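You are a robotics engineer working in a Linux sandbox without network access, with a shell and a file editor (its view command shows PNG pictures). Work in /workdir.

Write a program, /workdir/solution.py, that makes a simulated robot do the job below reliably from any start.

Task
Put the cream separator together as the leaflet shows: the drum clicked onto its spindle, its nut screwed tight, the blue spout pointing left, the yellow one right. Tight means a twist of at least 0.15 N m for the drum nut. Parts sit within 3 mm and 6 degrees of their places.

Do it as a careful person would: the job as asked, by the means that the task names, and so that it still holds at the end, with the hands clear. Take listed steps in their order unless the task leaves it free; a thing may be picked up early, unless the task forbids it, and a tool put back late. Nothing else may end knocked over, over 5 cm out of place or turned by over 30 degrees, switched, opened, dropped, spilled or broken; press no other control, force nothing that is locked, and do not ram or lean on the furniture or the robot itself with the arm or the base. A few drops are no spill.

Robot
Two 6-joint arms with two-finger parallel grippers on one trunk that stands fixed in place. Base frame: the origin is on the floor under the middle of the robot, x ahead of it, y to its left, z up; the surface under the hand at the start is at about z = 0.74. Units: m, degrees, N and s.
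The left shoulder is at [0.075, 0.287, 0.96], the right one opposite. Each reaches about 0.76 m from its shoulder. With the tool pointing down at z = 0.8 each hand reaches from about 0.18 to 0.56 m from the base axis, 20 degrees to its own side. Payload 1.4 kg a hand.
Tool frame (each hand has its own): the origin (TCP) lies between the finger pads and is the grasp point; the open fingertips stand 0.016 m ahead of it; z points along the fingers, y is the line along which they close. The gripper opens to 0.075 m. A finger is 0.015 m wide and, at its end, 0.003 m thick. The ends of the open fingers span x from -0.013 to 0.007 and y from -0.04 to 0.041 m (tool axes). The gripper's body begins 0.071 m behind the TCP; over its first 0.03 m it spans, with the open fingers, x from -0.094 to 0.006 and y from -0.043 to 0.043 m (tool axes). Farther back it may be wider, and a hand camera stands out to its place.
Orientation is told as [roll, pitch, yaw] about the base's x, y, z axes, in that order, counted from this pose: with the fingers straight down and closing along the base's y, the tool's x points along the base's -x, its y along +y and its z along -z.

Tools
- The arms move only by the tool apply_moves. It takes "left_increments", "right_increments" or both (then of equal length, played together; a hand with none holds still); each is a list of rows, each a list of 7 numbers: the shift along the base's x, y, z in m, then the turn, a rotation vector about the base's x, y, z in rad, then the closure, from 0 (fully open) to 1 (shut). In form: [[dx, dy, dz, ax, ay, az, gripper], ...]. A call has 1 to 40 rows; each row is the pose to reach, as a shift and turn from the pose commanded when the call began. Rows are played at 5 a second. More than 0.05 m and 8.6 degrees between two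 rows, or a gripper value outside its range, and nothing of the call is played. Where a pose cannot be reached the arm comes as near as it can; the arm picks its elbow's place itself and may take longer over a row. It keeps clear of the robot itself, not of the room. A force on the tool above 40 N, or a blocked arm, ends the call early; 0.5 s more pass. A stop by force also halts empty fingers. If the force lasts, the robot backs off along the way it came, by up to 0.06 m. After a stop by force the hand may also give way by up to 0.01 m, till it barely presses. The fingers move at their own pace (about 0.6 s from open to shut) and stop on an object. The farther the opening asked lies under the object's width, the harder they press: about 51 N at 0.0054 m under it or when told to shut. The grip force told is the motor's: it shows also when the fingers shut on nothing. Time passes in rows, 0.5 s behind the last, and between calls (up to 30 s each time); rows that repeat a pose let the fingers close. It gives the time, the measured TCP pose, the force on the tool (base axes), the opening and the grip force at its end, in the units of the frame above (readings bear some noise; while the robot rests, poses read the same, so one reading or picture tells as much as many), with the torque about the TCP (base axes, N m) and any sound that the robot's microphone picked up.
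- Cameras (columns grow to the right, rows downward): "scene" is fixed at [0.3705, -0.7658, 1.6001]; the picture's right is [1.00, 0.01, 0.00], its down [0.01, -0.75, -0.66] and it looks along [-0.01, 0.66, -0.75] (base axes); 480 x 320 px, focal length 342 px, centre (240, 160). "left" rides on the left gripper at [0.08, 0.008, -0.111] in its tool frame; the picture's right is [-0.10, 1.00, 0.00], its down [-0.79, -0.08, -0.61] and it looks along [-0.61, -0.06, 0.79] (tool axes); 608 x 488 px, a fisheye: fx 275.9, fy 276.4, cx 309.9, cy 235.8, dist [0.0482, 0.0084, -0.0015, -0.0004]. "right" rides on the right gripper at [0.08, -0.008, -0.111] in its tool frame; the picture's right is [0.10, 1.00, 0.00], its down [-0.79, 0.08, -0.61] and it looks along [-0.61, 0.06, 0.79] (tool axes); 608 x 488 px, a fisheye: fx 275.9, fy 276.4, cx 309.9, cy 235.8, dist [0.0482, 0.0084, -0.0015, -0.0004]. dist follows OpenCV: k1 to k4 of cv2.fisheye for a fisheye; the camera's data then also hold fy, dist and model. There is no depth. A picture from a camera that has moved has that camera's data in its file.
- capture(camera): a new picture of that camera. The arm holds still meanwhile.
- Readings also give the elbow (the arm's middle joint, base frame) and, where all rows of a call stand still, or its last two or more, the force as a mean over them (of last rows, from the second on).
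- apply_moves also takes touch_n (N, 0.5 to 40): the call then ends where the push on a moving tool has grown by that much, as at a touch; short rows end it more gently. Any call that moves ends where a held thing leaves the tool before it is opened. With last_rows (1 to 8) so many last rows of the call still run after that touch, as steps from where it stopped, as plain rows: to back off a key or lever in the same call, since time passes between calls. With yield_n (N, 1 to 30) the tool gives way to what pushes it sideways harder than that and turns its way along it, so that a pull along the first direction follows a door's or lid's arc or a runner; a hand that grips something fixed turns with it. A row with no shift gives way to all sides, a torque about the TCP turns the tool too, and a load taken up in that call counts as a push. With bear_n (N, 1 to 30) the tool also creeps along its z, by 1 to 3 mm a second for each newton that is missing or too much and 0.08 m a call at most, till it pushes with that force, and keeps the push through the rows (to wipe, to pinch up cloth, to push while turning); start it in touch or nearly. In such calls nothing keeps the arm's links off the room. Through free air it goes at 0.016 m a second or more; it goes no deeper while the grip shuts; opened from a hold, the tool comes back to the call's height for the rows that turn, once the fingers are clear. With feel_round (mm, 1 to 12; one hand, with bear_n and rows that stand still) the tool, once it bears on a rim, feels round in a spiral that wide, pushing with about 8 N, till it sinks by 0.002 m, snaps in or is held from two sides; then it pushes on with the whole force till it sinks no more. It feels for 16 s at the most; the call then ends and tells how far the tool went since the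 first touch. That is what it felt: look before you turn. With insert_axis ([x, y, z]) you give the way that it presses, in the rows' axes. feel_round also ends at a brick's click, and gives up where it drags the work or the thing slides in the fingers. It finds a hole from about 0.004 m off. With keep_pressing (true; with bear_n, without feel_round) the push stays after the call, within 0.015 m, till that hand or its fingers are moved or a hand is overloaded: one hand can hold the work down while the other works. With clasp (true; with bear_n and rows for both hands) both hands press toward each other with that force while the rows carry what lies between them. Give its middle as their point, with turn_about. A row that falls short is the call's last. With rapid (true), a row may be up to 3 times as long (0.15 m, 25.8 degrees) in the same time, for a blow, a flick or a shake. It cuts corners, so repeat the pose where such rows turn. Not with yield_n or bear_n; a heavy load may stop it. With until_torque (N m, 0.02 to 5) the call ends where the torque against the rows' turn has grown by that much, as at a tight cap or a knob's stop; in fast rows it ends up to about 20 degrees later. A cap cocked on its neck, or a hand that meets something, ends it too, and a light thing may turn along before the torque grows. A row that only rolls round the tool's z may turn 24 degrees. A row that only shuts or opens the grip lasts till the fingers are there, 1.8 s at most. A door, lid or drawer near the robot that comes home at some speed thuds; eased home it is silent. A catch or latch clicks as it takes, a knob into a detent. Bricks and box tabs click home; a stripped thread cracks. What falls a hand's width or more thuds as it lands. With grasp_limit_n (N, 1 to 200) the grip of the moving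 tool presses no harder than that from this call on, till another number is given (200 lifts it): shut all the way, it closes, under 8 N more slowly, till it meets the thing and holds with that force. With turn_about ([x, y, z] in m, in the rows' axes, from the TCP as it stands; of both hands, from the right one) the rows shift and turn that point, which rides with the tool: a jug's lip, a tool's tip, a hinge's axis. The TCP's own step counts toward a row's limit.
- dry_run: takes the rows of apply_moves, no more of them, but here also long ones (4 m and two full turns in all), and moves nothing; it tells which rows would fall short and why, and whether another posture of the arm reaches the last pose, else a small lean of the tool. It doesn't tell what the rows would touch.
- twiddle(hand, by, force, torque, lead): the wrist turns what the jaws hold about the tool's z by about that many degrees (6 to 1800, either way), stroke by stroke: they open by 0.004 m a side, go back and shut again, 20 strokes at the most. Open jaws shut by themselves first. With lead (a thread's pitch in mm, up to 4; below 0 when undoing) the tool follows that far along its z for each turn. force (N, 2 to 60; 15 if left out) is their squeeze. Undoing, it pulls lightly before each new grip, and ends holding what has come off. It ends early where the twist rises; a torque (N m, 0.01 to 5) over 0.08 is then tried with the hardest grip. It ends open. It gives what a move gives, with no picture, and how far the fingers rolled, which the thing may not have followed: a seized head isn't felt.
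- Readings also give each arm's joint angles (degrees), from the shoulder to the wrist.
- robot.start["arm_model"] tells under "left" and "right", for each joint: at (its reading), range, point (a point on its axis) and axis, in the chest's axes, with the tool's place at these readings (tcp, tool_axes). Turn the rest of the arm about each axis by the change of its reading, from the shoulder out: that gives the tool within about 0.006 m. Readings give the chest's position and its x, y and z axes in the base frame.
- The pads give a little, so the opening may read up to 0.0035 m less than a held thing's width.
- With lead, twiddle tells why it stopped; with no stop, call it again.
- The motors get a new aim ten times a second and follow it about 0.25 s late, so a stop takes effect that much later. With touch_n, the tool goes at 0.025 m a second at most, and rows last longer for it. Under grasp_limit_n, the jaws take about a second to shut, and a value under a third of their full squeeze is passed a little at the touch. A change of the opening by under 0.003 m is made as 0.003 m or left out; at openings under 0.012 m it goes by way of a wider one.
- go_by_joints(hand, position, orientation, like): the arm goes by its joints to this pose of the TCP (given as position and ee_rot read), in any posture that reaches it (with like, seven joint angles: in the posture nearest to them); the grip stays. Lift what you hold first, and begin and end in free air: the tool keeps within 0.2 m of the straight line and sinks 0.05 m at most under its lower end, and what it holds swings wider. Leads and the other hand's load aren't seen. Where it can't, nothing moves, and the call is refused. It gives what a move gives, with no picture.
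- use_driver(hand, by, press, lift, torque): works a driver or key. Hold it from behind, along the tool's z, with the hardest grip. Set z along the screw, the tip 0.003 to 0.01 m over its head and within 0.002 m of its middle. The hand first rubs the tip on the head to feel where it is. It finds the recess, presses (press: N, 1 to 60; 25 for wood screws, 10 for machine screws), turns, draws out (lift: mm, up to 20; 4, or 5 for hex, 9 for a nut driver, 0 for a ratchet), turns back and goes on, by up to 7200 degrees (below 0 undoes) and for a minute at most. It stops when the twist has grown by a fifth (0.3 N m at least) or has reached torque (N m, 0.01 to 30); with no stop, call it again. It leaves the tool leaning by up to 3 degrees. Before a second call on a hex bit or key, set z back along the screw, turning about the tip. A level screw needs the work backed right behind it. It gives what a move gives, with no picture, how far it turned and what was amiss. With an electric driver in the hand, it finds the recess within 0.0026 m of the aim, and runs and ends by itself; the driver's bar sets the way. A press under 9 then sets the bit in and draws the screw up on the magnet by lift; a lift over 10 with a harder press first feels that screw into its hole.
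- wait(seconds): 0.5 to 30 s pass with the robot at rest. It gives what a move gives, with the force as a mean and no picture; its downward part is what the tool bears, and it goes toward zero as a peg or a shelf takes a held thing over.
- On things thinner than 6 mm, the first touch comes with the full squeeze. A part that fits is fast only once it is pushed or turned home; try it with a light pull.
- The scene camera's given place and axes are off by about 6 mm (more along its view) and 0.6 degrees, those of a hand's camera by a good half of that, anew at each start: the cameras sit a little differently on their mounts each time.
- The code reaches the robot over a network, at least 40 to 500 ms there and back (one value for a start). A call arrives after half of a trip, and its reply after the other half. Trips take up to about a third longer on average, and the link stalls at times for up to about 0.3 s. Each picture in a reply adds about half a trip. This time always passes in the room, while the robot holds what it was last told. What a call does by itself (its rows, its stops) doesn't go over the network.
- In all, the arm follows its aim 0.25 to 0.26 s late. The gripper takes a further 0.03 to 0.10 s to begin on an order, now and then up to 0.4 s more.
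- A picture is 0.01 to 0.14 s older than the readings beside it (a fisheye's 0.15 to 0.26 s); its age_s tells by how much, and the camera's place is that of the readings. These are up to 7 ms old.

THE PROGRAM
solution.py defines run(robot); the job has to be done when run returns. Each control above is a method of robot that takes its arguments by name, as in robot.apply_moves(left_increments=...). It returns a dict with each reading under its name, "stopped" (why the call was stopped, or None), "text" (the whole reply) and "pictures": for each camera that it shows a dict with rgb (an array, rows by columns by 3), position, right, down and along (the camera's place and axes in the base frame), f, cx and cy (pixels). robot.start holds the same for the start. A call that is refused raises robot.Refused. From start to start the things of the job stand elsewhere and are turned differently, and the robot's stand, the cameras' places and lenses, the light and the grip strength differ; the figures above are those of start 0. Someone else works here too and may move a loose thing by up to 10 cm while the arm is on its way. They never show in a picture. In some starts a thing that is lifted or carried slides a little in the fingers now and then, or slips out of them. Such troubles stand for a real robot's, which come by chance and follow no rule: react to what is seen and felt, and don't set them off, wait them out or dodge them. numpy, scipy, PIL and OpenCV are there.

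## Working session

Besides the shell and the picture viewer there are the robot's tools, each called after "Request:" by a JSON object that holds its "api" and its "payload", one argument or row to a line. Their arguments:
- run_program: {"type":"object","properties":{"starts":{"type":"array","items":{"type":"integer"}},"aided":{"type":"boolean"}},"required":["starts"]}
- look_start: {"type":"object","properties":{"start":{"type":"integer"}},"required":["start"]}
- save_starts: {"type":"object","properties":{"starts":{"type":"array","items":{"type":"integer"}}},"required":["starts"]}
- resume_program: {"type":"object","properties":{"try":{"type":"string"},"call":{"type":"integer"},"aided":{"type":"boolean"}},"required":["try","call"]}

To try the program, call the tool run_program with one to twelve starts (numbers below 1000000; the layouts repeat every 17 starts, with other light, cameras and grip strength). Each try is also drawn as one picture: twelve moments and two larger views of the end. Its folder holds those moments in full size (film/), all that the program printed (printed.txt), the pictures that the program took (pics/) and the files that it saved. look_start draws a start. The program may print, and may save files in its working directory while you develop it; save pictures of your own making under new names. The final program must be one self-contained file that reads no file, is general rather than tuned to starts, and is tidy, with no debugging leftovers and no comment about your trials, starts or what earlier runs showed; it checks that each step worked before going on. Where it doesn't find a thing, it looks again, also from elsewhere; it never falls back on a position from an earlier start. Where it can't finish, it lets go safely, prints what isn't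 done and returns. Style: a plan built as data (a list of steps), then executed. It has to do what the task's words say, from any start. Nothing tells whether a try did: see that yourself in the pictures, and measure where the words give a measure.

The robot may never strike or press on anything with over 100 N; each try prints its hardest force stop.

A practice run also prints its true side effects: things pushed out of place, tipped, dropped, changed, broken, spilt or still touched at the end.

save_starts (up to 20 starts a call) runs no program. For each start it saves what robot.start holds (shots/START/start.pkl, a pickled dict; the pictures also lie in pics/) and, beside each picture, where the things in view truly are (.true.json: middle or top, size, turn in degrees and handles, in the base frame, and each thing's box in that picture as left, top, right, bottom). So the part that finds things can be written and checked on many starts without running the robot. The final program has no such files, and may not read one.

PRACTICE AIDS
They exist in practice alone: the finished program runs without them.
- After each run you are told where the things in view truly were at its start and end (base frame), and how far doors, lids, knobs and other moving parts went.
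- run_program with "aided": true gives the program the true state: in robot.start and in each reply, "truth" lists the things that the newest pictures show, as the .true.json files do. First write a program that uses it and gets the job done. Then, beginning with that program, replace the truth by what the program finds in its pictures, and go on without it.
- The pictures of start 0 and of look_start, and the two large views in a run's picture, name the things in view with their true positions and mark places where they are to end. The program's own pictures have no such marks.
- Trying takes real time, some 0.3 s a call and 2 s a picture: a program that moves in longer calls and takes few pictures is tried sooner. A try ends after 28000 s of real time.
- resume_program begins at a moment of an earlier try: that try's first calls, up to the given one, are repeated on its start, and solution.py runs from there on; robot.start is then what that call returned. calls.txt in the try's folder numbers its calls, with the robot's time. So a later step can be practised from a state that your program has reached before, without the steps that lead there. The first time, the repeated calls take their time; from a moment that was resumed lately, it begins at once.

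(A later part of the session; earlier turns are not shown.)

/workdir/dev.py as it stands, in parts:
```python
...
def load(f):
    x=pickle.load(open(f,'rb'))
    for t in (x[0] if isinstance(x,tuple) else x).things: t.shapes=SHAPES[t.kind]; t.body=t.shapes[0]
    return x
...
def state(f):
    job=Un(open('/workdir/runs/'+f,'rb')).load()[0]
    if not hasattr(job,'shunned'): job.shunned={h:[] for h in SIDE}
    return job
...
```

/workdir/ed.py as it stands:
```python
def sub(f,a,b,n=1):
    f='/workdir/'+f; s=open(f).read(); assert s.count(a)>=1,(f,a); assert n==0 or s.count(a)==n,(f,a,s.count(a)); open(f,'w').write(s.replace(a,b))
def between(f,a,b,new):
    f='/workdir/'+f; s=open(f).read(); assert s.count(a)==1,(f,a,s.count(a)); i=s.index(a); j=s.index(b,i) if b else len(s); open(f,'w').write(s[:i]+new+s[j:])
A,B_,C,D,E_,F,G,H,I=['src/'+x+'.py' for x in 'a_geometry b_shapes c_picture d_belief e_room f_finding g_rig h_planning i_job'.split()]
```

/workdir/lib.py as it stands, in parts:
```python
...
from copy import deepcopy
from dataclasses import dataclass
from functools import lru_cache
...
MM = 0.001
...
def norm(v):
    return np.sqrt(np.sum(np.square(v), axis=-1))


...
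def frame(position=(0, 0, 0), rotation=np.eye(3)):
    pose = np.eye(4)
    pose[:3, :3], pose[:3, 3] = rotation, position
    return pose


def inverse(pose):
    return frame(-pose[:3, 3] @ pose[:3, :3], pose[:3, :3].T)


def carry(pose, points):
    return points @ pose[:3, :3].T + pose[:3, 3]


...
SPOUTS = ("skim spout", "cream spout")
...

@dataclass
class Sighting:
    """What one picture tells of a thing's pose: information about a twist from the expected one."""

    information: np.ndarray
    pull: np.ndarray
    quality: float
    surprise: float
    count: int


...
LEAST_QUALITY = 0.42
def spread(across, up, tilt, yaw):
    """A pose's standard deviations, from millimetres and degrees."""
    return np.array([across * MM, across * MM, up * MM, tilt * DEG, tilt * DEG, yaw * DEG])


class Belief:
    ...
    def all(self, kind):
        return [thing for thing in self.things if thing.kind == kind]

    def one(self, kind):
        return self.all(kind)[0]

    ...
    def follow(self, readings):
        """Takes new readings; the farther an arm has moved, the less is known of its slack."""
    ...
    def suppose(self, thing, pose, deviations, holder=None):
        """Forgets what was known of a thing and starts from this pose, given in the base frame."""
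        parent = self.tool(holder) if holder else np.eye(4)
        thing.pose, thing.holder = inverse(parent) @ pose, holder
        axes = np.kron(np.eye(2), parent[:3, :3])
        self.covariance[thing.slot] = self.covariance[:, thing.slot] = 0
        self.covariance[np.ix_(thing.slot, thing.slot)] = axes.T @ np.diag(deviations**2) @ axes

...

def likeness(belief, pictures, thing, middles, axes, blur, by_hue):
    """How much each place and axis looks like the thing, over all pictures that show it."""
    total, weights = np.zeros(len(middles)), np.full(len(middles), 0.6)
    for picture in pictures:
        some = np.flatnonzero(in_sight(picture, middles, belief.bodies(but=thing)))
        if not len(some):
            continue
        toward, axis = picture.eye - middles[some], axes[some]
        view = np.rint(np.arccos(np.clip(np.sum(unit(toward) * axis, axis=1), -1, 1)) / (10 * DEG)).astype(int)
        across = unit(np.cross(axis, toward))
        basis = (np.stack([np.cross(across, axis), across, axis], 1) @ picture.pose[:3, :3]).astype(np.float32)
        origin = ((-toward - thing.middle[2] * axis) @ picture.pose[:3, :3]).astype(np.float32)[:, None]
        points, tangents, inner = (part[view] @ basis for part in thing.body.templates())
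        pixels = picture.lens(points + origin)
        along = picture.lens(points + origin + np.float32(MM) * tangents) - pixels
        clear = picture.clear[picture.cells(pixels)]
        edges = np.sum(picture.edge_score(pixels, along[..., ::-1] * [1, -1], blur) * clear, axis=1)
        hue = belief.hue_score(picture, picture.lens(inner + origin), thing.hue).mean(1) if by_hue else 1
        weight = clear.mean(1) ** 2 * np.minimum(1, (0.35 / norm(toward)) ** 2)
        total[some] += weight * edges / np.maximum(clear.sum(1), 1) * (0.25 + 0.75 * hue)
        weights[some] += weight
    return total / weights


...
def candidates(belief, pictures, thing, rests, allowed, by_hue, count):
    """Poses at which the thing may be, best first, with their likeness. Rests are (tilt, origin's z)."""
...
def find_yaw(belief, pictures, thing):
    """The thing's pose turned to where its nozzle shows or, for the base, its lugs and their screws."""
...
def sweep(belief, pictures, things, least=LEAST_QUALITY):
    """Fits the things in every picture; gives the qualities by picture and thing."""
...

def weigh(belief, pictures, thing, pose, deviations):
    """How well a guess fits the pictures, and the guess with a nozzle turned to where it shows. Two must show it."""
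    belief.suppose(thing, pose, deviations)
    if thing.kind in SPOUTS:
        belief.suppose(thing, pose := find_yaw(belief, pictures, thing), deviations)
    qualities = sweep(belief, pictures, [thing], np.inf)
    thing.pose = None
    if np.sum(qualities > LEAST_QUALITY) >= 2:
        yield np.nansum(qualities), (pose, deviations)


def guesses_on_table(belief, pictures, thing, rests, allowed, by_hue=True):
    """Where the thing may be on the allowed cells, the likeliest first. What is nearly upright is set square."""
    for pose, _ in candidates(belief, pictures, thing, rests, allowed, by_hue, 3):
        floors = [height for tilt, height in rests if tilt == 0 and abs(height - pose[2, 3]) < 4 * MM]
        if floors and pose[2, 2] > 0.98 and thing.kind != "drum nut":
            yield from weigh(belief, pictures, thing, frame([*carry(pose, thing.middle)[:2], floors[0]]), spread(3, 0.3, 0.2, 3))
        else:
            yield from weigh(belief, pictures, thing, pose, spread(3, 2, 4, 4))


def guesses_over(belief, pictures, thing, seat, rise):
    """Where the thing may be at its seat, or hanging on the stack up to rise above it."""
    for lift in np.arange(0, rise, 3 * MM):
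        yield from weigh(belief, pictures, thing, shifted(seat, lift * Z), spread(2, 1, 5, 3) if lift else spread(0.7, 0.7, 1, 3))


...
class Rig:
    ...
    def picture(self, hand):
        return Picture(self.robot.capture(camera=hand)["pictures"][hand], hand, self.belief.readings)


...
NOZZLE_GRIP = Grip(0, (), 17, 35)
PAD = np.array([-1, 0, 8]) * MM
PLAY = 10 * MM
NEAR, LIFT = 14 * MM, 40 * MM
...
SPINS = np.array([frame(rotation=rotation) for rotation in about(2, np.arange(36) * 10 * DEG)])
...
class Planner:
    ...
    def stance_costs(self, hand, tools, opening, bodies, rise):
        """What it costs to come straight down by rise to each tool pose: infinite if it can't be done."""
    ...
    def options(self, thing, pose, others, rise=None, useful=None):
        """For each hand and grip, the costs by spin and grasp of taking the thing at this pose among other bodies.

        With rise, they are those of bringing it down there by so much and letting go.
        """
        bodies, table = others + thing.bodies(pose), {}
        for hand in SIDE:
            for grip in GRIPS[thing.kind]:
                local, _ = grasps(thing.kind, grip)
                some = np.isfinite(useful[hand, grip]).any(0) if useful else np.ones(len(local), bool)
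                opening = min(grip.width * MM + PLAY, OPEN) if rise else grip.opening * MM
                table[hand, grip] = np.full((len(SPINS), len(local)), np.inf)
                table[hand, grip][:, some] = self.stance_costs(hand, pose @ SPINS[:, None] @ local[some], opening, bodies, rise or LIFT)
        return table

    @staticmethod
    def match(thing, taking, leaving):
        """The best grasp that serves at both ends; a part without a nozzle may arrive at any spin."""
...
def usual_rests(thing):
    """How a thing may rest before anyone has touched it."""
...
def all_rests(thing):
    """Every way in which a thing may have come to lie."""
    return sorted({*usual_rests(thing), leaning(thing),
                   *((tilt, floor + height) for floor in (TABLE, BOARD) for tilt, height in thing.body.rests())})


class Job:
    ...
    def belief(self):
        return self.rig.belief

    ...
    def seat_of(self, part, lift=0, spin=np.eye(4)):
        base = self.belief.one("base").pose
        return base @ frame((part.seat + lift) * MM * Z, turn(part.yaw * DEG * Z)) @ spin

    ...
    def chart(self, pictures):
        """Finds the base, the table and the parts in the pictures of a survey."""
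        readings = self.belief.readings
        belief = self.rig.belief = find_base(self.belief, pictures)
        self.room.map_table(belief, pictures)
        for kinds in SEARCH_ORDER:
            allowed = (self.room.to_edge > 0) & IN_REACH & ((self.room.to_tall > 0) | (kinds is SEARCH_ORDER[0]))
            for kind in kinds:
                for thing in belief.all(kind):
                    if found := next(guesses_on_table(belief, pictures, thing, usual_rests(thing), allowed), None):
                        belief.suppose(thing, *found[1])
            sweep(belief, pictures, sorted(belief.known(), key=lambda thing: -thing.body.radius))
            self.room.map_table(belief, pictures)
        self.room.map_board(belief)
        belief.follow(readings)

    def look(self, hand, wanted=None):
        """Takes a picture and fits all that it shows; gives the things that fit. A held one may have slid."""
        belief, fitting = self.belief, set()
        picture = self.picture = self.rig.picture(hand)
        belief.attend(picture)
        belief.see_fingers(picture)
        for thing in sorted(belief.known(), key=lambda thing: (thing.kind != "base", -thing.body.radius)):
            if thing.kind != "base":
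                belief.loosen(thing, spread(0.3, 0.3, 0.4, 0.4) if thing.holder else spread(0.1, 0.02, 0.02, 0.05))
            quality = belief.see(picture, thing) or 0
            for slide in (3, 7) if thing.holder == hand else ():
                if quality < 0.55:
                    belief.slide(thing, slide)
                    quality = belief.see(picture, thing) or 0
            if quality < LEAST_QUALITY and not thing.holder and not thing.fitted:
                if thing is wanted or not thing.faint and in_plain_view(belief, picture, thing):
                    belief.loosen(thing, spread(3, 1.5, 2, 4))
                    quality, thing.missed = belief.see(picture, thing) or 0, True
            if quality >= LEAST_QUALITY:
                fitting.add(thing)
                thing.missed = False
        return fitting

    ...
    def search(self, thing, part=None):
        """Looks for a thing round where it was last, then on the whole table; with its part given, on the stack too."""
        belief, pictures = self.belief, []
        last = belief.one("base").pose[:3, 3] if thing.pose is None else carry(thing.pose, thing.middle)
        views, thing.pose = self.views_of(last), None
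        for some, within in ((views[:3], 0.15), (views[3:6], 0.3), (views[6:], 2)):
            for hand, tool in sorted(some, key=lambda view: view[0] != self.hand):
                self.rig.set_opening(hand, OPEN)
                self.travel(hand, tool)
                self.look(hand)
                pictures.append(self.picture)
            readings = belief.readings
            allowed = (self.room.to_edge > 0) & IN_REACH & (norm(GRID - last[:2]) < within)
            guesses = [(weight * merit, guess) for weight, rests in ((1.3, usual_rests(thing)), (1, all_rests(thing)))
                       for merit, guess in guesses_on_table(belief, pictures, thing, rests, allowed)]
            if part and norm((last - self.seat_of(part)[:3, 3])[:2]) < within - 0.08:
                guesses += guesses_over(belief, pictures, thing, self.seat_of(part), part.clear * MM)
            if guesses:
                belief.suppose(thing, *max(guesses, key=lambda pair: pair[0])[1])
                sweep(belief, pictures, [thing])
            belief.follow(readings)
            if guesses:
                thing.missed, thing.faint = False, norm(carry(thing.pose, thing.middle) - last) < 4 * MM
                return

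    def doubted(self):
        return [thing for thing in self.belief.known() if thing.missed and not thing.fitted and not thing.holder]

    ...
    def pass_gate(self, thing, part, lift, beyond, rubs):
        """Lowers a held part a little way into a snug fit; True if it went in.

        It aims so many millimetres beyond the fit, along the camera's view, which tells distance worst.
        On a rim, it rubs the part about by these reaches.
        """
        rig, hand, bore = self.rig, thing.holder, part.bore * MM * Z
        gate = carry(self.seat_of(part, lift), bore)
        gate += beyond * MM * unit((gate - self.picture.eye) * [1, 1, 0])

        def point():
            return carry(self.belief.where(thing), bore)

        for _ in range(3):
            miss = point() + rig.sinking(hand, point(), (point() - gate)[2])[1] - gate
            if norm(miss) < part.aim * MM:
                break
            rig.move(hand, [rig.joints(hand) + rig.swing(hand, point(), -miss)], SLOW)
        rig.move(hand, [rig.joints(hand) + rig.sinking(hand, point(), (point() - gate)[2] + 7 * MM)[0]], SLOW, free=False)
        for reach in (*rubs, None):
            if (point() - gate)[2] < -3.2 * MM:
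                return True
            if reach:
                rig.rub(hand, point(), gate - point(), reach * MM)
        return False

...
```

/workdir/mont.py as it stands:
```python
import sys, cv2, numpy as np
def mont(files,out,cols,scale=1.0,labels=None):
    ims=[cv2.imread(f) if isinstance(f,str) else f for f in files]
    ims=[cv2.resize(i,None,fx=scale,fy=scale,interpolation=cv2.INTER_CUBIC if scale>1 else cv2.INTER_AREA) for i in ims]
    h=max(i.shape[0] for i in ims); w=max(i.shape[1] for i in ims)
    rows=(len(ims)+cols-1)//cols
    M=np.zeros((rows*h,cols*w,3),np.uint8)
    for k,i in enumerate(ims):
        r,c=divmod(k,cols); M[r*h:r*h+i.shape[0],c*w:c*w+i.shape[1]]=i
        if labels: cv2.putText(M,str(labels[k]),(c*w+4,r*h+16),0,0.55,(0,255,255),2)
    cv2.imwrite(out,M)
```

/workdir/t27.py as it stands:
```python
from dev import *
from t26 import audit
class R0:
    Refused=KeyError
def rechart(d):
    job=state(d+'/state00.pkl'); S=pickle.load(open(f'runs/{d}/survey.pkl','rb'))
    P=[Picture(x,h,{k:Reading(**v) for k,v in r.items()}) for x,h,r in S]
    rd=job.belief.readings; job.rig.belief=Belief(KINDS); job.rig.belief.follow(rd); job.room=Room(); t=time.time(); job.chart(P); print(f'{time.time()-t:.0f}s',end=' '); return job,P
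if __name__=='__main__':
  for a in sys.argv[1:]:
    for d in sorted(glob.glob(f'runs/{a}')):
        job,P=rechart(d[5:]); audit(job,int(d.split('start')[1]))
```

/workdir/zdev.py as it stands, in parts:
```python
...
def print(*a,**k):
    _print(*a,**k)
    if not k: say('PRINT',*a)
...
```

View /workdir/v/a.png

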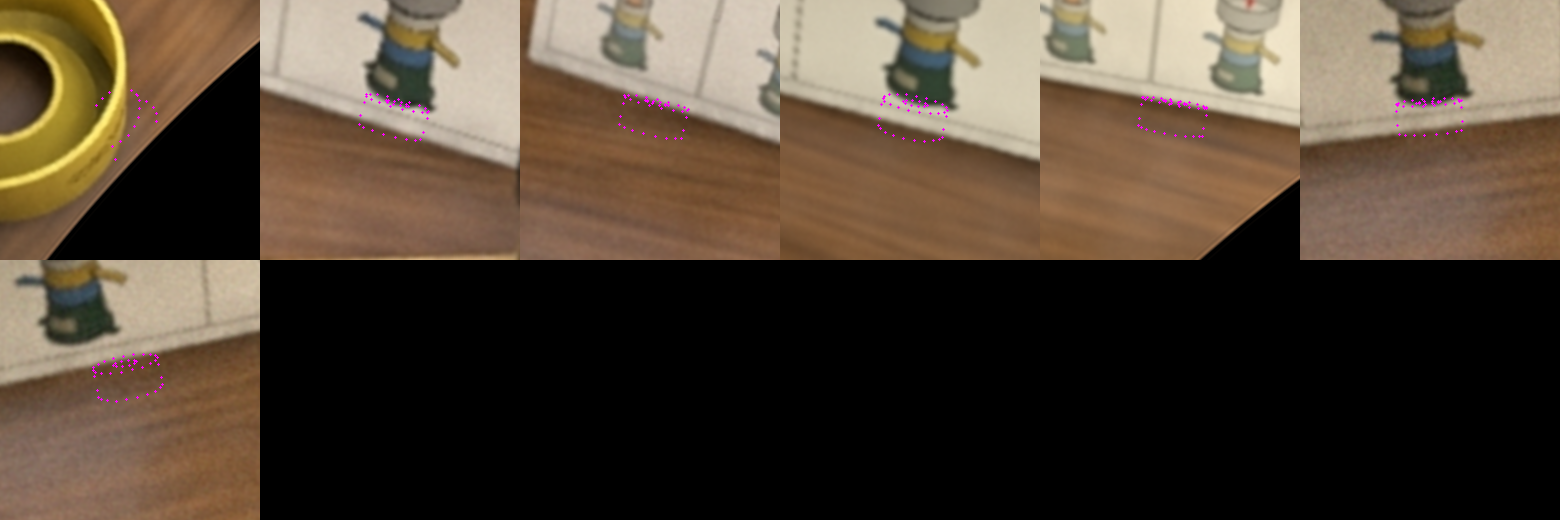

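```bash
cd /workdir && export OMP_NUM_THREADS=1 OPENBLAS_NUM_THREADS=1 && cat > e4.py <<'EOF'
from ed import *
between(F,'def weigh(','def guesses_over(','''def weigh(belief, pictures, thing, pose, deviations):
    """The guess, with a nozzle turned to where it shows, and its merit: if it fits the pictures, the near ones above all."""
    belief.suppose(thing, pose, deviations)
    if thing.kind in SPOUTS:
        belief.suppose(thing, pose := find_yaw(belief, pictures, thing), deviations)
    qualities = sweep(belief, pictures, [thing], np.inf)[:, 0]
    weights = np.minimum(1, (0.35 / norm([picture.eye for picture in pictures] - pose[:3, 3])) ** 2) * np.isfinite(qualities)
    thing.pose, total = None, np.nansum(weights * qualities)
    if np.sum(qualities > LEAST_QUALITY) >= 2 and total > LEAST_QUALITY * weights.sum():
        yield Guess(total / (weights.sum() + 0.3), pose, deviations)


def guesses_on_table(belief, pictures, thing, rests, allowed, by_hue):
    """Where the thing may be on the allowed cells, the likeliest first. What is nearly upright is set square."""
    for pose, _ in candidates(belief, pictures, thing, rests, allowed, by_hue, 3):
        floors = [height for tilt, height in rests if tilt == 0 and abs(height - pose[2, 3]) < 4 * MM]
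        if floors and pose[2, 2] > 0.98 and thing.kind != "drum nut":
            yield from weigh(belief, pictures, thing, frame([*carry(pose, thing.middle)[:2], floors[0]]), spread(3, 0.3, 0.2, 3))
        else:
            yield from weigh(belief, pictures, thing, pose, spread(3, 2, 4, 4))


''')
sub(F,'''def likeness(''','''@dataclass
class Guess:
    """Where a thing may be."""

    merit: float
    pose: np.ndarray
    deviations: np.ndarray


def likeness(''')
sub(I,'''                    if found := next(guesses_on_table(belief, pictures, thing, usual_rests(thing), allowed), None):
                        belief.suppose(thing, *found[1])
''','''                    guess = next(guesses_on_table(belief, pictures, thing, usual_rests(thing), allowed, by_hue=True), None)
                    if not guess or guess.merit < 0.5:
                        guess = best_of([guess] * bool(guess) + self.guesses_by_outline(pictures, thing, allowed))
                    if guess:
                        belief.suppose(thing, guess.pose, guess.deviations)
''')
sub(I,'''    def look(self, hand, wanted=None):
''','''    def guesses_by_outline(self, pictures, thing, allowed):
        """Glare can wash a hue out. The outline alone then has to do, away from the leaflet's lines."""
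        allowed = allowed & (self.room.to_tall > 30 * MM)
        return list(guesses_on_table(self.belief, pictures, thing, usual_rests(thing), allowed, by_hue=False))

    def look(self, hand, wanted=None):
''')
between(I,'            guesses = [(weight * merit','    def doubted(','''            guesses = [replace(guess, merit=weight * guess.merit) for weight, rests in ((1, usual_rests(thing)), (0.8, all_rests(thing)))
                       for guess in guesses_on_table(belief, pictures, thing, rests, allowed, by_hue=True)]
            if part and norm((last - self.seat_of(part)[:3, 3])[:2]) < within - 0.08:
                guesses += guesses_over(belief, pictures, thing, self.seat_of(part), part.clear * MM)
            if guess := best_of(guesses or self.guesses_by_outline(pictures, thing, allowed)):
                belief.suppose(thing, guess.pose, guess.deviations)
                sweep(belief, pictures, [thing])
            belief.follow(readings)
            if guess:
                thing.missed, thing.faint = False, norm(carry(thing.pose, thing.middle) - last) < 4 * MM
                return

''')
sub(F,'''def likeness(''','''def best_of(guesses):
    return max(guesses, key=lambda guess: guess.merit, default=None)


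def likeness(''')
sub(A,"from dataclasses import dataclass","from dataclasses import dataclass, replace")
sub(I,"if (point() - gate)[2] < -3.2 * MM:","if (point() - gate)[2] < (-2.3 if part.finish == \"screw\" else -3.2) * MM:")
EOF
python3 e4.py; python3 t27.py 047_start30 047_start29; for r in 25 30; do awk '/CHECKPOINT 14 /,/CHECKPOINT 15 /' runs/047_start$r/trace.txt | cut -c1-150 | grep "TAKE\|grip\|look l.*skim \[" | head -13; done; grep -h "grip 0->[0-9]\.[0-9] " runs/04[4-7]*/trace.txt | awk '{print $4}' | tr '\n' ' '
```

```text
21s 30 base [405.01 131.48] yaw0.1 frame [0.31 1.2  0.12] 0.1 []
20s 29 base [354.59  77.58] yaw0.1 frame [-0.16 -2.74  0.16] 0.2 []
[460 948] TAKE skim spout left cost0.5 w3.2 tilt30 h44 [391.5 259.6 783.4] [  5.7  17.  138.8  -5.6  85.4  -7.9] 
[466 969] look l base.72 skim.84 | skim [-121.7  229.2   -0.3] tilt[-0.1  0. ] yaw85
[468 972] look l base.68 skim.79 | skim [-121.7  229.    -0.3] tilt[-0.1  0. ] yaw85
[470 975]   grip 0->9.8 52.8N
[484 1000] TAKE skim spout left cost0.6 w3.2 tilt30 h44 [338.9 169.  784.5] [ 21.1  13.4 142.8  -3.   75.9 -25.6] 
[488 1008] look l base.62 skim.83 | skim [-120.6  223.4    0.6] tilt[ 0.1 -0. ] yaw90
[490 1011] look l base.87 skim.79 | skim [-120.6  223.3    0.5] tilt[0.1 0. ] yaw90
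[492 1015]   grip 0->2.8 53.3N
[494 1018] look l skim.72 | skim [-122.8  223.6   37.7] tilt[ 0.3 -0. ] yaw88
[497 1023] look l base.78 skim.66 | skim [ -3.2   2.1 184. ] tilt[ 0.9 -0.4] yaw90
[499 1026] look l base.69 skim.69 stop.44 | skim [ -0.2  -0.3 103. ] tilt[0.1 0.2] yaw90
[508 1042] look l base.67 skim.86 | skim [ 0.4 -0.9 87.5] tilt[0.1 0. ] yaw90
[518 1065] TAKE skim spout left cost0.2 w3.2 tilt10 h42 [284.5 441.7 781. ] [-30.6  17.2 134.3  20.8  83.7 -36.6] 
[524 1086] look l base.67 skim.77 | skim [-119.2  258.     0.2] tilt[0.1 0.3] yaw73
[526 1089] look l base.68 skim.77 | skim [-119.3  258.1    0.2] tilt[0.1 0.3] yaw74
[528 1092]   grip 0->10.4 52.1N
[542 1114] TAKE skim spout left cost0.2 w3.2 tilt10 h42 [309.6 431.5 781.8] [-25.2  19.4 130.5  25.   81.3 -59.7] 
[546 1124] look l base.75 skim.77 floa.15 | skim [-119.1  254.1    0.6] tilt[-0.  -0.1] yaw75
[548 1127] look l base.82 skim.74 floa.19 | skim [-119.1  254.     0.6] tilt[-0. -0.] yaw75
[550 1130]   grip 0->10.1 52.1N
[564 1152] TAKE skim spout left cost0.4 w3.2 tilt10 h46 [263.  429.6 785.7] [-31.6  11.9 140.2  18.3  87.2 -15.7] 
[568 1162] look l base.75 skim.80 | skim [-120.5  249.7    0.6] tilt[-0.  -0.1] yaw76
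[570 1165] look l base.76 skim.80 | skim [-120.5  249.8    0.7] tilt[-0.  -0.1] yaw76
[572 1169]   grip 0->2.5 51.6N
[574 1171] look l base.75 skim.78 | skim [-121.5  248.5   40.7] tilt[0.1 1.9] yaw77
0->2.8 0->1.7 0->3.4 0->2.2 0->3.3 0->2.4 0->2.7 0->1.7 0->2.4 0->3.4 0->3.7 0->4.5 0->3.3 0->1.9 0->2.1 0->2.7 0->9.8 0->2.8 0->1.7 0->2.8 0->5.3 0->1.9 0->3.0 0->2.7 0->2.6 0->2.5 0->2.0 0->2.8 0->3.1 0->3.1 0->3.1 0->4.7 
```

```bash
cd /workdir && python3 sh.py 047_start30 526 548 570 && cp v/a.png v/b.png && python3 sh.py 047_start25 468 && python3 -c "
import cv2,numpy as np
cv2.imwrite('v/a.png',np.hstack([cv2.imread('v/b.png'),cv2.imread('v/a.png')]))"; sed -n 118,158p src/b_shapes.py
```

```text
                count = max(1, int(2 * np.pi * r / step))
                rings.append(about(2, np.arange(count) * 2 * np.pi / count) @ [r, 0, z])
        return np.vstack(rings)


def rod(radius, length, place=np.eye(4), dull=()):
    return Turned([(0, 0), (radius, 0), (radius, length), (0, length)], dull, place)


NOZZLE = rod(8.5, 53, frame([0.058, 0, 0.0195], turn(90 * DEG * Y)), dull=(1, 2))
NOZZLE_TIP = rod(8.5, 20, frame([0.111, 0, 0.0195], turn(124 * DEG * Y)), dull=(1,))
SCREWS = [rod(5, 2, frame([0, side * 0.084, 0.005]), dull=(1,)) for side in (1, -1)]
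SHAPES = {
    "base": [Turned([(0, 0), (74, 0), (73.8, 6.5), (66, 10), (58, 92.8), (52, 92.8), (52, 85), (14, 85),
                     (14, 89), (5.2, 89), (5.2, 97.6), (3.5, 99.3), (0, 99.3)], dull=(7, 9))] + SCREWS,
    "drum bottom": [Turned([(0, 12), (6.1, 12), (6.1, 0), (28, 0), (28, 11.5), (36, 11.5), (36, 16.3),
                            (11.3, 16.3), (11.3, 32.5), (6.6, 32.5), (6.6, 73.5), (4.7, 73.5), (4.7, 86),
                            (3.5, 88), (0, 88)], dull=(1, 4, 7, 9, 11))],
    "cone disc": [Turned([(27, 0), (28, 0), (28, 1.8), (14, 18.3), (7.4, 18.3), (7.4, 16), (13, 16)],
                         dull=(0, 5, 6))],
    "top disc": [Turned([(27, 0), (28, 0), (28, 1.8), (14, 18.3), (12, 18.3), (12, 30), (7.3, 30), (7.3, 16),
                         (13, 16)], dull=(0, 4, 7, 8))],
    "drum hood": [Turned([(31, 0), (33, 0), (33, 29.7), (17.2, 48), (17.2, 58), (7.1, 58), (7.1, 55), (14, 55),
                          (14, 47), (31, 27)], dull=(0, 6, 7, 8, 9))],
    "drum nut": [Turned([(5.4, 0), (15, 0), (15, 13), (5.4, 13)], dull=(0,))],
    "skim spout": [Turned([(38.3, 5.5), (48, 5.5), (48, 0), (50.5, 0), (50.5, 5.5), (55, 5.5), (55, 50),
                           (51.8, 50), (51.8, 8), (41.5, 8), (41.5, 22), (38.3, 22)],
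                          dull=(1, 2, 3, 4, 8, 9)), NOZZLE, NOZZLE_TIP],
    "cream spout": [Turned([(23.7, 26), (42, 5.5), (48, 5.5), (48, 0), (50.5, 0), (50.5, 5.5), (55, 5.5), (55, 50),
                            (51.8, 50), (51.8, 8), (43, 8), (27.1, 26), (27.1, 28.8), (23.7, 28.8)],
                           dull=(0, 1, 2, 3, 4, 5, 9, 10, 11)), NOZZLE, NOZZLE_TIP],
    "float chamber": [Turned([(7, 5.5), (48, 5.5), (48, 0), (50.5, 0), (50.5, 5.5), (55, 5.5), (55, 36), (52, 36),
                              (52, 8), (32.5, 8), (32.5, 15), (29.5, 15), (29.5, 8), (7, 8)],
                             dull=(0, 1, 2, 3, 4, 8, 9, 12))],
    "milk float": [Turned([(0, 0), (28, 0), (28, 14), (26, 16), (0, 16)])],
    "milk tank": [Turned([(0, 0), (50, 0), (50, 6), (55, 6), (85.1, 34.4), (85.1, 100), (81.7, 100), (81.7, 36.2),
                          (52.4, 8), (11.8, 8), (11.8, 25.8), (7.5, 25.8), (7.5, 8), (0, 8)], dull=(1, 2, 3, 9, 12))],
    "tank stopper": [Turned([(0, 0), (5.6, 0), (5.6, 99), (10.9, 104), (10.9, 120.5), (8.5, 123), (0, 123)],
                            dull=(2, 4))],
}
SPOUTS = ("skim spout", "cream spout")
```

View /workdir/v/a.png

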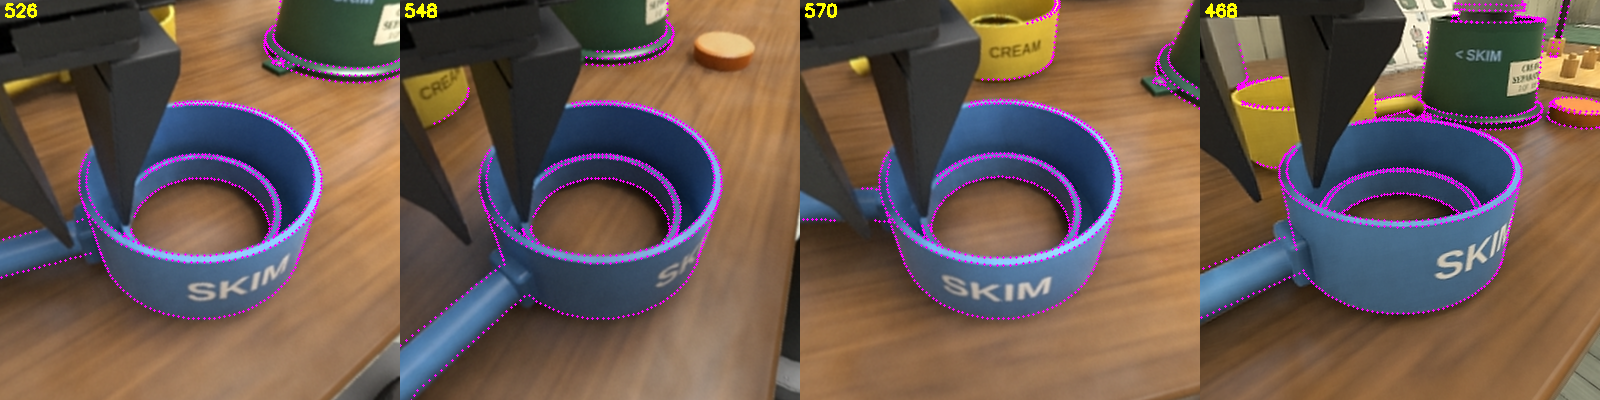

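```bash
cd /workdir && python3 - <<'EOF'
from ed import *
sub(H,'''                table[hand, grip][:, some] = self.stance_costs(hand, pose @ SPINS[:, None] @ local[some], opening, bodies, rise or LIFT)
''','''                table[hand, grip][:, some] = self.stance_costs(hand, pose @ SPINS[:, None] @ local[some], opening, bodies, rise or LIFT)
                if thing.kind in SPOUTS:
                    pads = SPINS[:, None] @ local @ np.r_[PAD, 1]
                    table[hand, grip][(pads[..., 0] > 0) & (np.abs(pads[..., 1]) < NOZZLE_ROOT)] = np.inf
''')
sub(H,"PAD = np.array([-1, 0, 8]) * MM\n","NOZZLE_ROOT = 26 * MM  # so far to either side of a nozzle, a finger would meet its thick root\nPAD = np.array([-1, 0, 8]) * MM\n")
EOF
awk '/CHECKPOINT 19 /,/CHECKPOINT 20 /' runs/047_start24/trace.txt | cut -c1-130 | (head -32; echo ...; tail -n 12); awk '/CHECKPOINT 18 /,/CHECKPOINT 19 /' runs/047_start24/trace.txt | cut -c1-170 | tail -n 6;  tail -n 32 runs/047_start24/trace.txt | cut -c1-170 | grep "TRUTH\|END\|push"
```

```text
[493 1122] CHECKPOINT 19 call 493
[493 1122] TAKE milk float left cost1.2 w56 tilt20 h24 [230.1 148.4 764.3] [ 38.5  10.2 150.8   6.7  74.3 -49.2] 
[497 1133] look l base.75 floa.73 | floa [-124.    64.7    0.3] tilt[ 0.5 -0.1] yaw1
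[499 1137] look l base.64 floa.69 | floa [-123.9   64.6    0.3] tilt[0.5 0. ] yaw1
[503 1145]   grip 0->54.3 50.8N
[505 1148] look l base.68 floa.65 | floa [-122.6   63.1   39.1] tilt[0.5 1. ] yaw1
[507 1156]   move 35.0 err [-1.  -0.5 -3.6] [ -1.5  -0.8 219.3] tilt[ 0.4 -0.2] yaw50 F [-0.6  0.3 -1.5]
[508 1156] look l base.62 floa.67 | floa [ -2.   -1.3 218.8] tilt[ 0.4 -0.3] yaw50
[509 1158]   move 12.0 err [ 0.8 -2.   1.3] [  0.9  -2.5 199.7] tilt[-0.3  0.2] yaw50 F [ 1.8 -2.2  0.7]
[510 1158] look l base.59 floa.65 | floa [  0.4  -1.6 199.1] tilt[-0.6  0.4] yaw50
[511 1161]   move 4.0 err [-0.5  0.3 -0.1] [  0.1   0.  198.9] tilt[-0.6 -0.2] yaw50 F [-0.3  0.6 -1. ]
[512 1163]   move 4.0 err [ 0.1 -0.3  5.2] [ -0.2   0.2 188.2] tilt[ 1.  -1.4] yaw50 F [-1.1  2.  -0.7]
[513 1165]   move 12.0 err [ 0.3  0.  -1.4] [  0.3  -0.1 196.9] tilt[ 0.  -0.1] yaw50 F [ 0.1 -0.9 -1.9]
[514 1165] look l base.61 floa.67 | floa [ -0.2  -0.3 196.6] tilt[-0. -0.] yaw50
[515 1168]   move 4.0 err [ 1.9 -1.5  0.6] [  3.7  -3.  197.9] tilt[-0.8  0.4] yaw50 F [-1.4  1.  -0.4]
[516 1170]   move 4.0 err [ 0.5  0.  -0.2] [  2.2  -1.1 197.4] tilt[-0.3  0.1] yaw50 F [-0.5 -0.4 -0.7]
[517 1172]   move 4.0 err [ 0.1 -0.4  4.8] [  1.6  -1.3 187.8] tilt[ 1.  -0.9] yaw50 F [-0.1  0.   1.8]
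[518 1174]   move 12.0 err [-1.1  0.6 -0.5] [ -1.4   0.5 197.7] tilt[ 0.5 -0.2] yaw50 F [ 0.2  0.1 -0.7]
[519 1174] look l base.63 floa.70 | floa [ -2.2   0.8 197.1] tilt[ 0.6 -0.4] yaw50
[520 1176]   move 4.0 err [-0.4  0.2 -0.2] [ -1.    0.9 197.1] tilt[ 0.4 -0.5] yaw50 F [ 1.4 -1.3  0.5]
[521 1178]   move 4.0 err [ 0.2 -0.4  5. ] [ -1.3   0.9 188.2] tilt[ 1.6 -1.4] yaw50 F [-2.3  0.9 -1.4]
[522 1181]   move 12.0 err [ 0.3  0.1 -0.3] [  0.4   0.1 198. ] tilt[ 0.1 -0.2] yaw50 F [ 2.3 -2.3  1.3]
[523 1181] look l base.64 floa.67 | floa [  0.   -0.  197.9] tilt[ 0.1 -0.2] yaw50
[524 1184]   move 4.0 err [-0.4 -0.8  5.1] [ -1.2  -0.8 188.1] tilt[ 1.5 -1.3] yaw50 F [-1.6  1.2 -0.6]
[525 1192]   RUB [ -0.8  -0.5 187.9] tilt[ 1.5 -1.4] yaw50
[525 1192] PRINT milk float: the milk float does not go in
[526 1195]   move 12.0 err [0.1 0.2 0.2] [ -0.4  -0.4 223.4] tilt[ 1.6 -1.3] yaw50 F [-1.   0.3 -0.6]
[527 1195] look l base.57 floa.69 | floa [ -0.4   0.2 223. ] tilt[ 1.8 -1.6] yaw50
[529 1200]   move 35.0 err [1.  0.2 3.7] [  1.4  -0.2 227.1] tilt[-0.1  0.2] yaw80 F [ 2.5 -0.9  0.5]
[530 1200] look l base.58 floa.61 | floa [  1.    0.3 227. ] tilt[-0.   0.1] yaw80
[531 1203]   move 12.0 err [ 1.2 -0.5 -0.5] [  1.6  -0.3 198.1] tilt[-0.1  0.1] yaw80 F [-0.2  0.1 -0.3]
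[532 1203] look l base.60 floa.64 | floa [  1.7  -0.2 198.1] tilt[-0.2  0.5] yaw80
...
[701 1537] look l base.59 floa.62 | floa [  1.4   2.1 223.5] tilt[0.3 0.2] yaw80
[702 1540]   move 12.0 err [-0.8  1.  -0.9] [ -0.7   1.6 197.3] tilt[ 0.3 -0.1] yaw80 F [0.1 0.1 0.1]
[703 1540] look l base.65 floa.60 | floa [ -0.6   1.  197.1] tilt[0.2 0.6] yaw80
[704 1542]   move 4.0 err [ 0.2 -0.2 -0. ] [  0.5  -0.6 197.3] tilt[-0.1  0.8] yaw80 F [ 1.8 -1.3  0.5]
[705 1544]   move 4.0 err [ 0.3 -0.1  5.7] [  0.3   0.  188.8] tilt[ 1.  -0.1] yaw80 F [-2.   1.8 -0.5]
[706 1546]   move 12.0 err [-0.3 -0.6  0.4] [ -0.3  -0.4 198.6] tilt[ 0.  -0.1] yaw80 F [ 0.3 -0.4  0.9]
[707 1546] look l base.63 floa.63 | floa [  0.1  -0.3 198.5] tilt[0.1 0.2] yaw80
[708 1549]   move 4.0 err [ 0.5 -0.4  0. ] [  2.4  -1.  198.8] tilt[-0.3  0.3] yaw80 F [ 0.9 -1.3  0.6]
[709 1551]   move 4.0 err [ 0.2 -0.8  1.9] [  1.7  -1.3 184.7] tilt[ 1.4 -1.1] yaw80 F [ 0.1 -0.4  0.8]
[712 1555] look l base.64 floa.78 | floa [  0.8  -1.2 184.5] tilt[0.2 0. ] yaw80
[713 1555] TRUTH [('milk float', [0.356, 0.079, 0.932], 172.0, 0, [0.924, 0.941])]
[713 1555] CHECKPOINT 20 call 713
[487 1113] look l base.58 cham.80 | cham [ -0.7   0.5 189.4] tilt[ 0. -0.] yaw-60
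[488 1116]   move 4.0 err [ 0.2 -0.6 -0.3] [  0.7  -1.3 189.2] tilt[-0.3  0.2] yaw-60 F [ 0.4 -0.7 -0.9]
[489 1118]   move 4.0 err [ 0.5 -0.   2.9] [  0.4   0.  176.4] tilt[ 1.3 -1.2] yaw-60 F [ 0.   0.  -0.1]
[492 1122] look l base.55 cham.82 stop.38 | cham [  0.1  -0.4 175.1] tilt[ 0.1 -0.1] yaw-61
[493 1122] TRUTH [('float chamber', [0.356, 0.079, 0.933], -150.0, 0, [0.915, 0.951])]
[493 1122] CHECKPOINT 19 call 493
[739 1601] TRUTH [('milk tank', [0.354, 0.078, 0.995], -107.0, 0, [0.945, 1.045])]
[761 1651]   push 15 [ -0.4  -0.9 216. ] tilt[-0.   0.3] yaw80
[762 1655]   push 20 [  0.1  -1.  212.6] tilt[-0.   0.3] yaw80
[763 1659]   push 25 [ -0.1  -1.1 212.5] tilt[0.1 0.4] yaw80
[768 1666] TRUTH [('tank stopper', [0.355, 0.078, 1.015], -12.0, 1, [0.953, 1.076])]
[776 1681] TRUTH [('skim spout', [0.356, 0.117, 0.852], 90.0, 0, [0.827, 0.877])]
[784 1698] TRUTH [('cream spout', [0.357, 0.039, 0.896], -90.0, 0, [0.871, 0.921])]
[787 1707] END [('skim', 90.0, 0, 0.827), ('crea', -90.0, 0, 0.871), ('cham', -150.0, 0, 0.915), ('tank', -107.0, 0, 0.945)]
```

```bash
cd /workdir && for r in 044_start27 045_start21 046_start19 047_start25 047_start26 047_start31; do echo $r; awk '/CHECKPOINT 19 /,/CHECKPOINT 20 /' runs/$r/trace.txt | grep "TAKE\|move 4.0\|RUB" | cut -c1-100 | tail -n 3; done; python3 sh2.py 047_start24 510 707 712 half=65; python3 - <<'EOF'
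from dev import *
for n in (492,510,514,519,523,707,712):
    d=pickle.load(open(f'runs/047_start24/look{n:04}.pkl','rb')); T={k:p for k,p,_ in d['things']}; b=inverse(T['base'])
    print(n,[(k[:5],(b@T[k])[:3,3]*1000) for k in ('skim spout','cream spout','float chamber')])
EOF
```

```text
044_start27
[500 1105] TAKE milk float left cost0.6 w56 tilt30 h23 [553.3  20.9 763.4] [29.6 60.4 66.1 22.8 90.1
[518 1140]   move 4.0 err [ 0.1 -0.3  0.6] [ -0.3  -0.  184.4] tilt[ 1.6 -1.3] yaw-10 F [-1.3  0.5 -
045_start21
[535 1127] TAKE milk float left cost2.1 w56 tilt-10 h25 [514.6  62.6 765.3] [19.6 62.8 60.8 54.2 80.
[556 1174] TAKE milk float right cost0.7 w56 tilt30 h23 [563.7 -17.2 763.4] [29.3 64.  58.9 27.2 89.
[572 1205]   move 4.0 err [-0.8  0.7  0.9] [ -0.9   0.5 184.3] tilt[1.4 1.2] yaw10 F [0.8 1.2 0.4]
046_start19
[517 1225]   move 4.0 err [ 1.1 -0.2 -0.2] [  1.7  -0.5 197.4] tilt[-0.2  0.4] yaw40 F [-1.4  1.3 -0
[518 1226]   move 4.0 err [ 0.6  0.  -0.1] [  1.1  -0.2 197.5] tilt[-0.   0.2] yaw40 F [ 0.3 -1.5 -1
[519 1229]   move 4.0 err [-0.5 -0.2  0.7] [  0.1   0.2 184.2] tilt[ 1.7 -0.9] yaw40 F [-0.1 -0.8 -1
047_start25
[570 1146] TAKE milk float right cost0.7 w56 tilt30 h23 [400.  -67.6 764. ] [ 36.3  32.9 118.6  -0.4
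[588 1185]   move 4.0 err [0.1 0.  0.4] [ -0.1   0.3 183.6] tilt[1.  0.6] yaw10 F [-6.8 -3.1 -2.5]
047_start26
[540 1334] TAKE milk float right cost0.9 w56 tilt30 h23 [238.  -94.1 763.9] [ 41.1  16.  145.    3.5
[560 1385]   move 4.0 err [0.2 0.3 1.4] [  0.3  -0.4 184.1] tilt[1.  1.4] yaw-40 F [-1.1 -1.  -0.3]
047_start31
[567 1212]   move 4.0 err [ 1.1 -1.2  0.4] [  1.7  -1.7 199. ] tilt[-1.   0.5] yaw0 F [ 1.1 -0.5 -0.
[568 1214]   move 4.0 err [ 0.2 -0.5  0.1] [  0.6  -0.9 198.7] tilt[-0.8  0.3] yaw0 F [ 0.3  0.2 -0.
[569 1216]   move 4.0 err [-0.  -0.3  3.5] [  0.1  -0.5 187.1] tilt[ 0.5 -0.9] yaw0 F [-1.   2.1 -0.
492 [('skim ', array([-1.03,  0.05, 87.33])), ('cream', array([  0.39,  -0.29, 131.  ])), ('float', array([  0.1 ,  -0.39, 175.09]))]
510 [('skim ', array([-0.28, -0.47, 87.23])), ('cream', array([  0.72,  -0.99, 131.4 ])), ('float', array([  1.37,  -1.29, 175.09]))]
514 [('skim ', array([-0.23, -0.55, 87.24])), ('cream', array([  1.16,  -1.4 , 131.54])), ('float', array([  1.78,  -1.55, 174.89]))]
519 [('skim ', array([-0.13, -0.65, 87.24])), ('cream', array([  1.4 ,  -1.63, 131.63])), ('float', array([  2.05,  -1.75, 174.84]))]
523 [('skim ', array([-0.08, -0.76, 87.25])), ('cream', array([  1.56,  -1.78, 131.69])), ('float', array([  2.22,  -1.91, 174.79]))]
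707 [('skim ', array([ 0.27, -1.02, 86.88])), ('cream', array([  1.68,  -2.23, 131.68])), ('float', array([  1.77,  -2.42, 174.87]))]
712 [('skim ', array([ 0.27, -1.06, 86.87])), ('cream', array([  1.54,  -2.1 , 131.68])), ('float', array([  1.63,  -2.  , 174.88]))]
```

View /workdir/v/a.png

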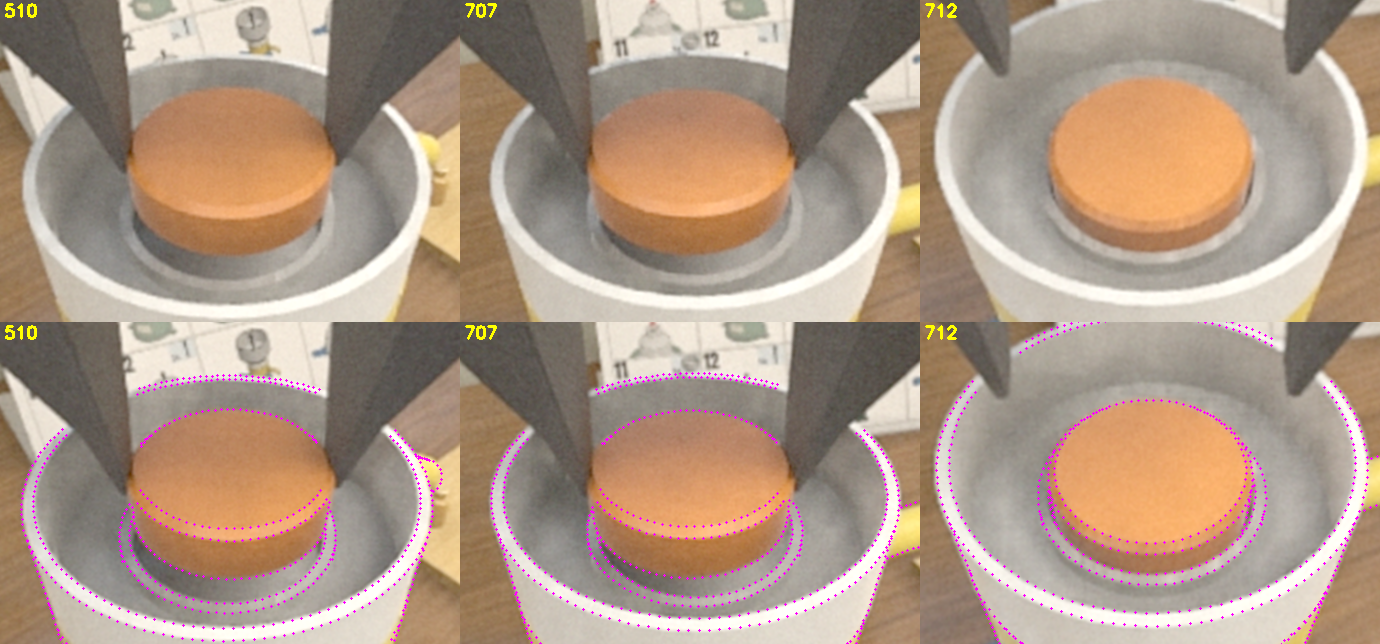

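```bash
cd /workdir && grep -h "TRUTH.*\(stopper\|milk tank\)" runs/04[4-7]*/trace.txt | cut -c1-110; awk '/CHECKPOINT 21 /,/CHECKPOINT 22 /' runs/047_start26/trace.txt | cut -c1-130 | tail -n 14;  awk '/CHECKPOINT 9 /,/CHECKPOINT 10 /' runs/047_start26/trace.txt | grep "wind" | tail -n 5 | cut -c1-60; cat > t45.py <<'EOF'
from sim import *
job=state('047_start29/state09.pkl'); B=job.belief; t=B.one('drum nut'); print(t.pose, job.room.board)
EOF
python3 t45.py;  python3 sh.py 047_start29 250 262 266 278 raw
```

```text
[547 1186] TRUTH [('milk tank', [0.354, 0.03, 0.995], 1.0, 0, [0.945, 1.045])]
[575 1247] TRUTH [('tank stopper', [0.353, 0.031, 1.015], -24.0, 1, [0.953, 1.076])]
[607 1263] TRUTH [('milk tank', [0.404, 0.03, 0.995], 22.0, 0, [0.945, 1.045])]
[639 1333] TRUTH [('tank stopper', [0.404, 0.03, 1.015], -27.0, 1, [0.953, 1.076])]
[548 1278] TRUTH [('milk tank', [0.355, 0.031, 0.995], 64.0, 0, [0.945, 1.045])]
[581 1354] TRUTH [('tank stopper', [0.355, 0.031, 1.015], -17.0, 0, [0.953, 1.076])]
[739 1601] TRUTH [('milk tank', [0.354, 0.078, 0.995], -107.0, 0, [0.945, 1.045])]
[768 1666] TRUTH [('tank stopper', [0.355, 0.078, 1.015], -12.0, 1, [0.953, 1.076])]
[616 1232] TRUTH [('milk tank', [0.504, -0.02, 0.995], -119.0, 0, [0.945, 1.045])]
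[648 1301] TRUTH [('tank stopper', [0.504, -0.021, 1.015], -45.0, 0, [0.953, 1.076])]
[589 1440] TRUTH [('milk tank', [0.355, -0.019, 0.995], -29.0, 0, [0.945, 1.045])]
[621 1511] TRUTH [('tank stopper', [0.357, -0.018, 1.015], -31.0, 2, [0.953, 1.076])]
[605 1272] TRUTH [('milk tank', [0.355, 0.03, 0.995], -77.0, 0, [0.945, 1.045])]
[631 1322] TRUTH [('tank stopper', [0.355, 0.031, 1.015], -27.0, 1, [0.953, 1.076])]
[607 1482]   move 12.0 err [ 0.6  0.  -0.1] [  0.9  -0.2 238.9] tilt[-0.1 -0. ] yaw60 F [-0.1  0.   0.4]
[608 1482] look r stop.86 | stop [  1.   -0.  238.9] tilt[-0.1 -0.1] yaw60
[609 1485]   move 4.0 err [-0.  -0.8  0. ] [ -0.3  -1.5 238.5] tilt[0.1 0.1] yaw60 F [-1.8 -0.8 -2.2]
[610 1486]   move 4.0 err [ 1.1 -0.4 -0.1] [  1.3  -0.8 238.8] tilt[-0.1 -0. ] yaw60 F [0.7 0.9 0.2]
[611 1488]   move 4.0 err [-0.1 -0.3  0.1] [ -0.6  -0.5 238.6] tilt[ 0.2 -0.1] yaw60 F [-0.7  0.5  0.3]
[612 1490]   move 4.0 err [0.5 0.7 2.7] [  1.    0.9 226.1] tilt[1.3 1.2] yaw60 F [ 0.  -0.4  0.2]
[613 1493]   move 12.0 err [-0.3  0.4  9.9] [  1.1   2.  222.8] tilt[-0.9 -0.9] yaw60 F [ 0.1 -0.6  2.8]
[614 1496]   push 15 [  1.4   1.3 215.6] tilt[-0.  -0.1] yaw60
[615 1500]   push 20 [  0.9   2.1 212.6] tilt[-0.1 -0.2] yaw60
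[616 1505]   push 25 [  1.3   1.7 212.6] tilt[-0.1 -0.2] yaw60
[617 1505] look r stop.83 | stop [  1.3   1.7 212.7] tilt[ 0.2 -0. ] yaw60
[618 1507]   move 4.0 err [1.5 1.6 1.1] [  1.4   1.7 212.8] tilt[ 0.1 -0.2] yaw60 F [2.9 1.5 3.1]
[621 1511] TRUTH [('tank stopper', [0.357, -0.018, 1.015], -31.0, 2, [0.953, 1.076])]
[621 1511] CHECKPOINT 22 call 621
[418 1079]   wind -14 twist 0.14 T 0.11 
[419 1080]   wind -14 twist 0.14 T 0.06 
[420 1082]   wind -14 twist 0.10 T 0.04 
[421 1083]   wind -14 twist 0.15 T 0.07 
[422 1085]   wind -14 twist 0.44 T 0.43 
[[ 0.92  0.02 -0.4   0.43]
 [ 0.03  0.99  0.13 -0.35]
 [ 0.4  -0.13  0.91  0.74]
 [ 0.    0.    0.    1.  ]] (array([[ 0.03, -1.  ,  0.  ,  0.29],
       [ 1.  ,  0.03,  0.  , -0.25],
       [ 0.  ,  0.  ,  1.  ,  0.75],
       [ 0.  ,  0.  ,  0.  ,  1.  ]]), array([0.13, 0.13]))
```

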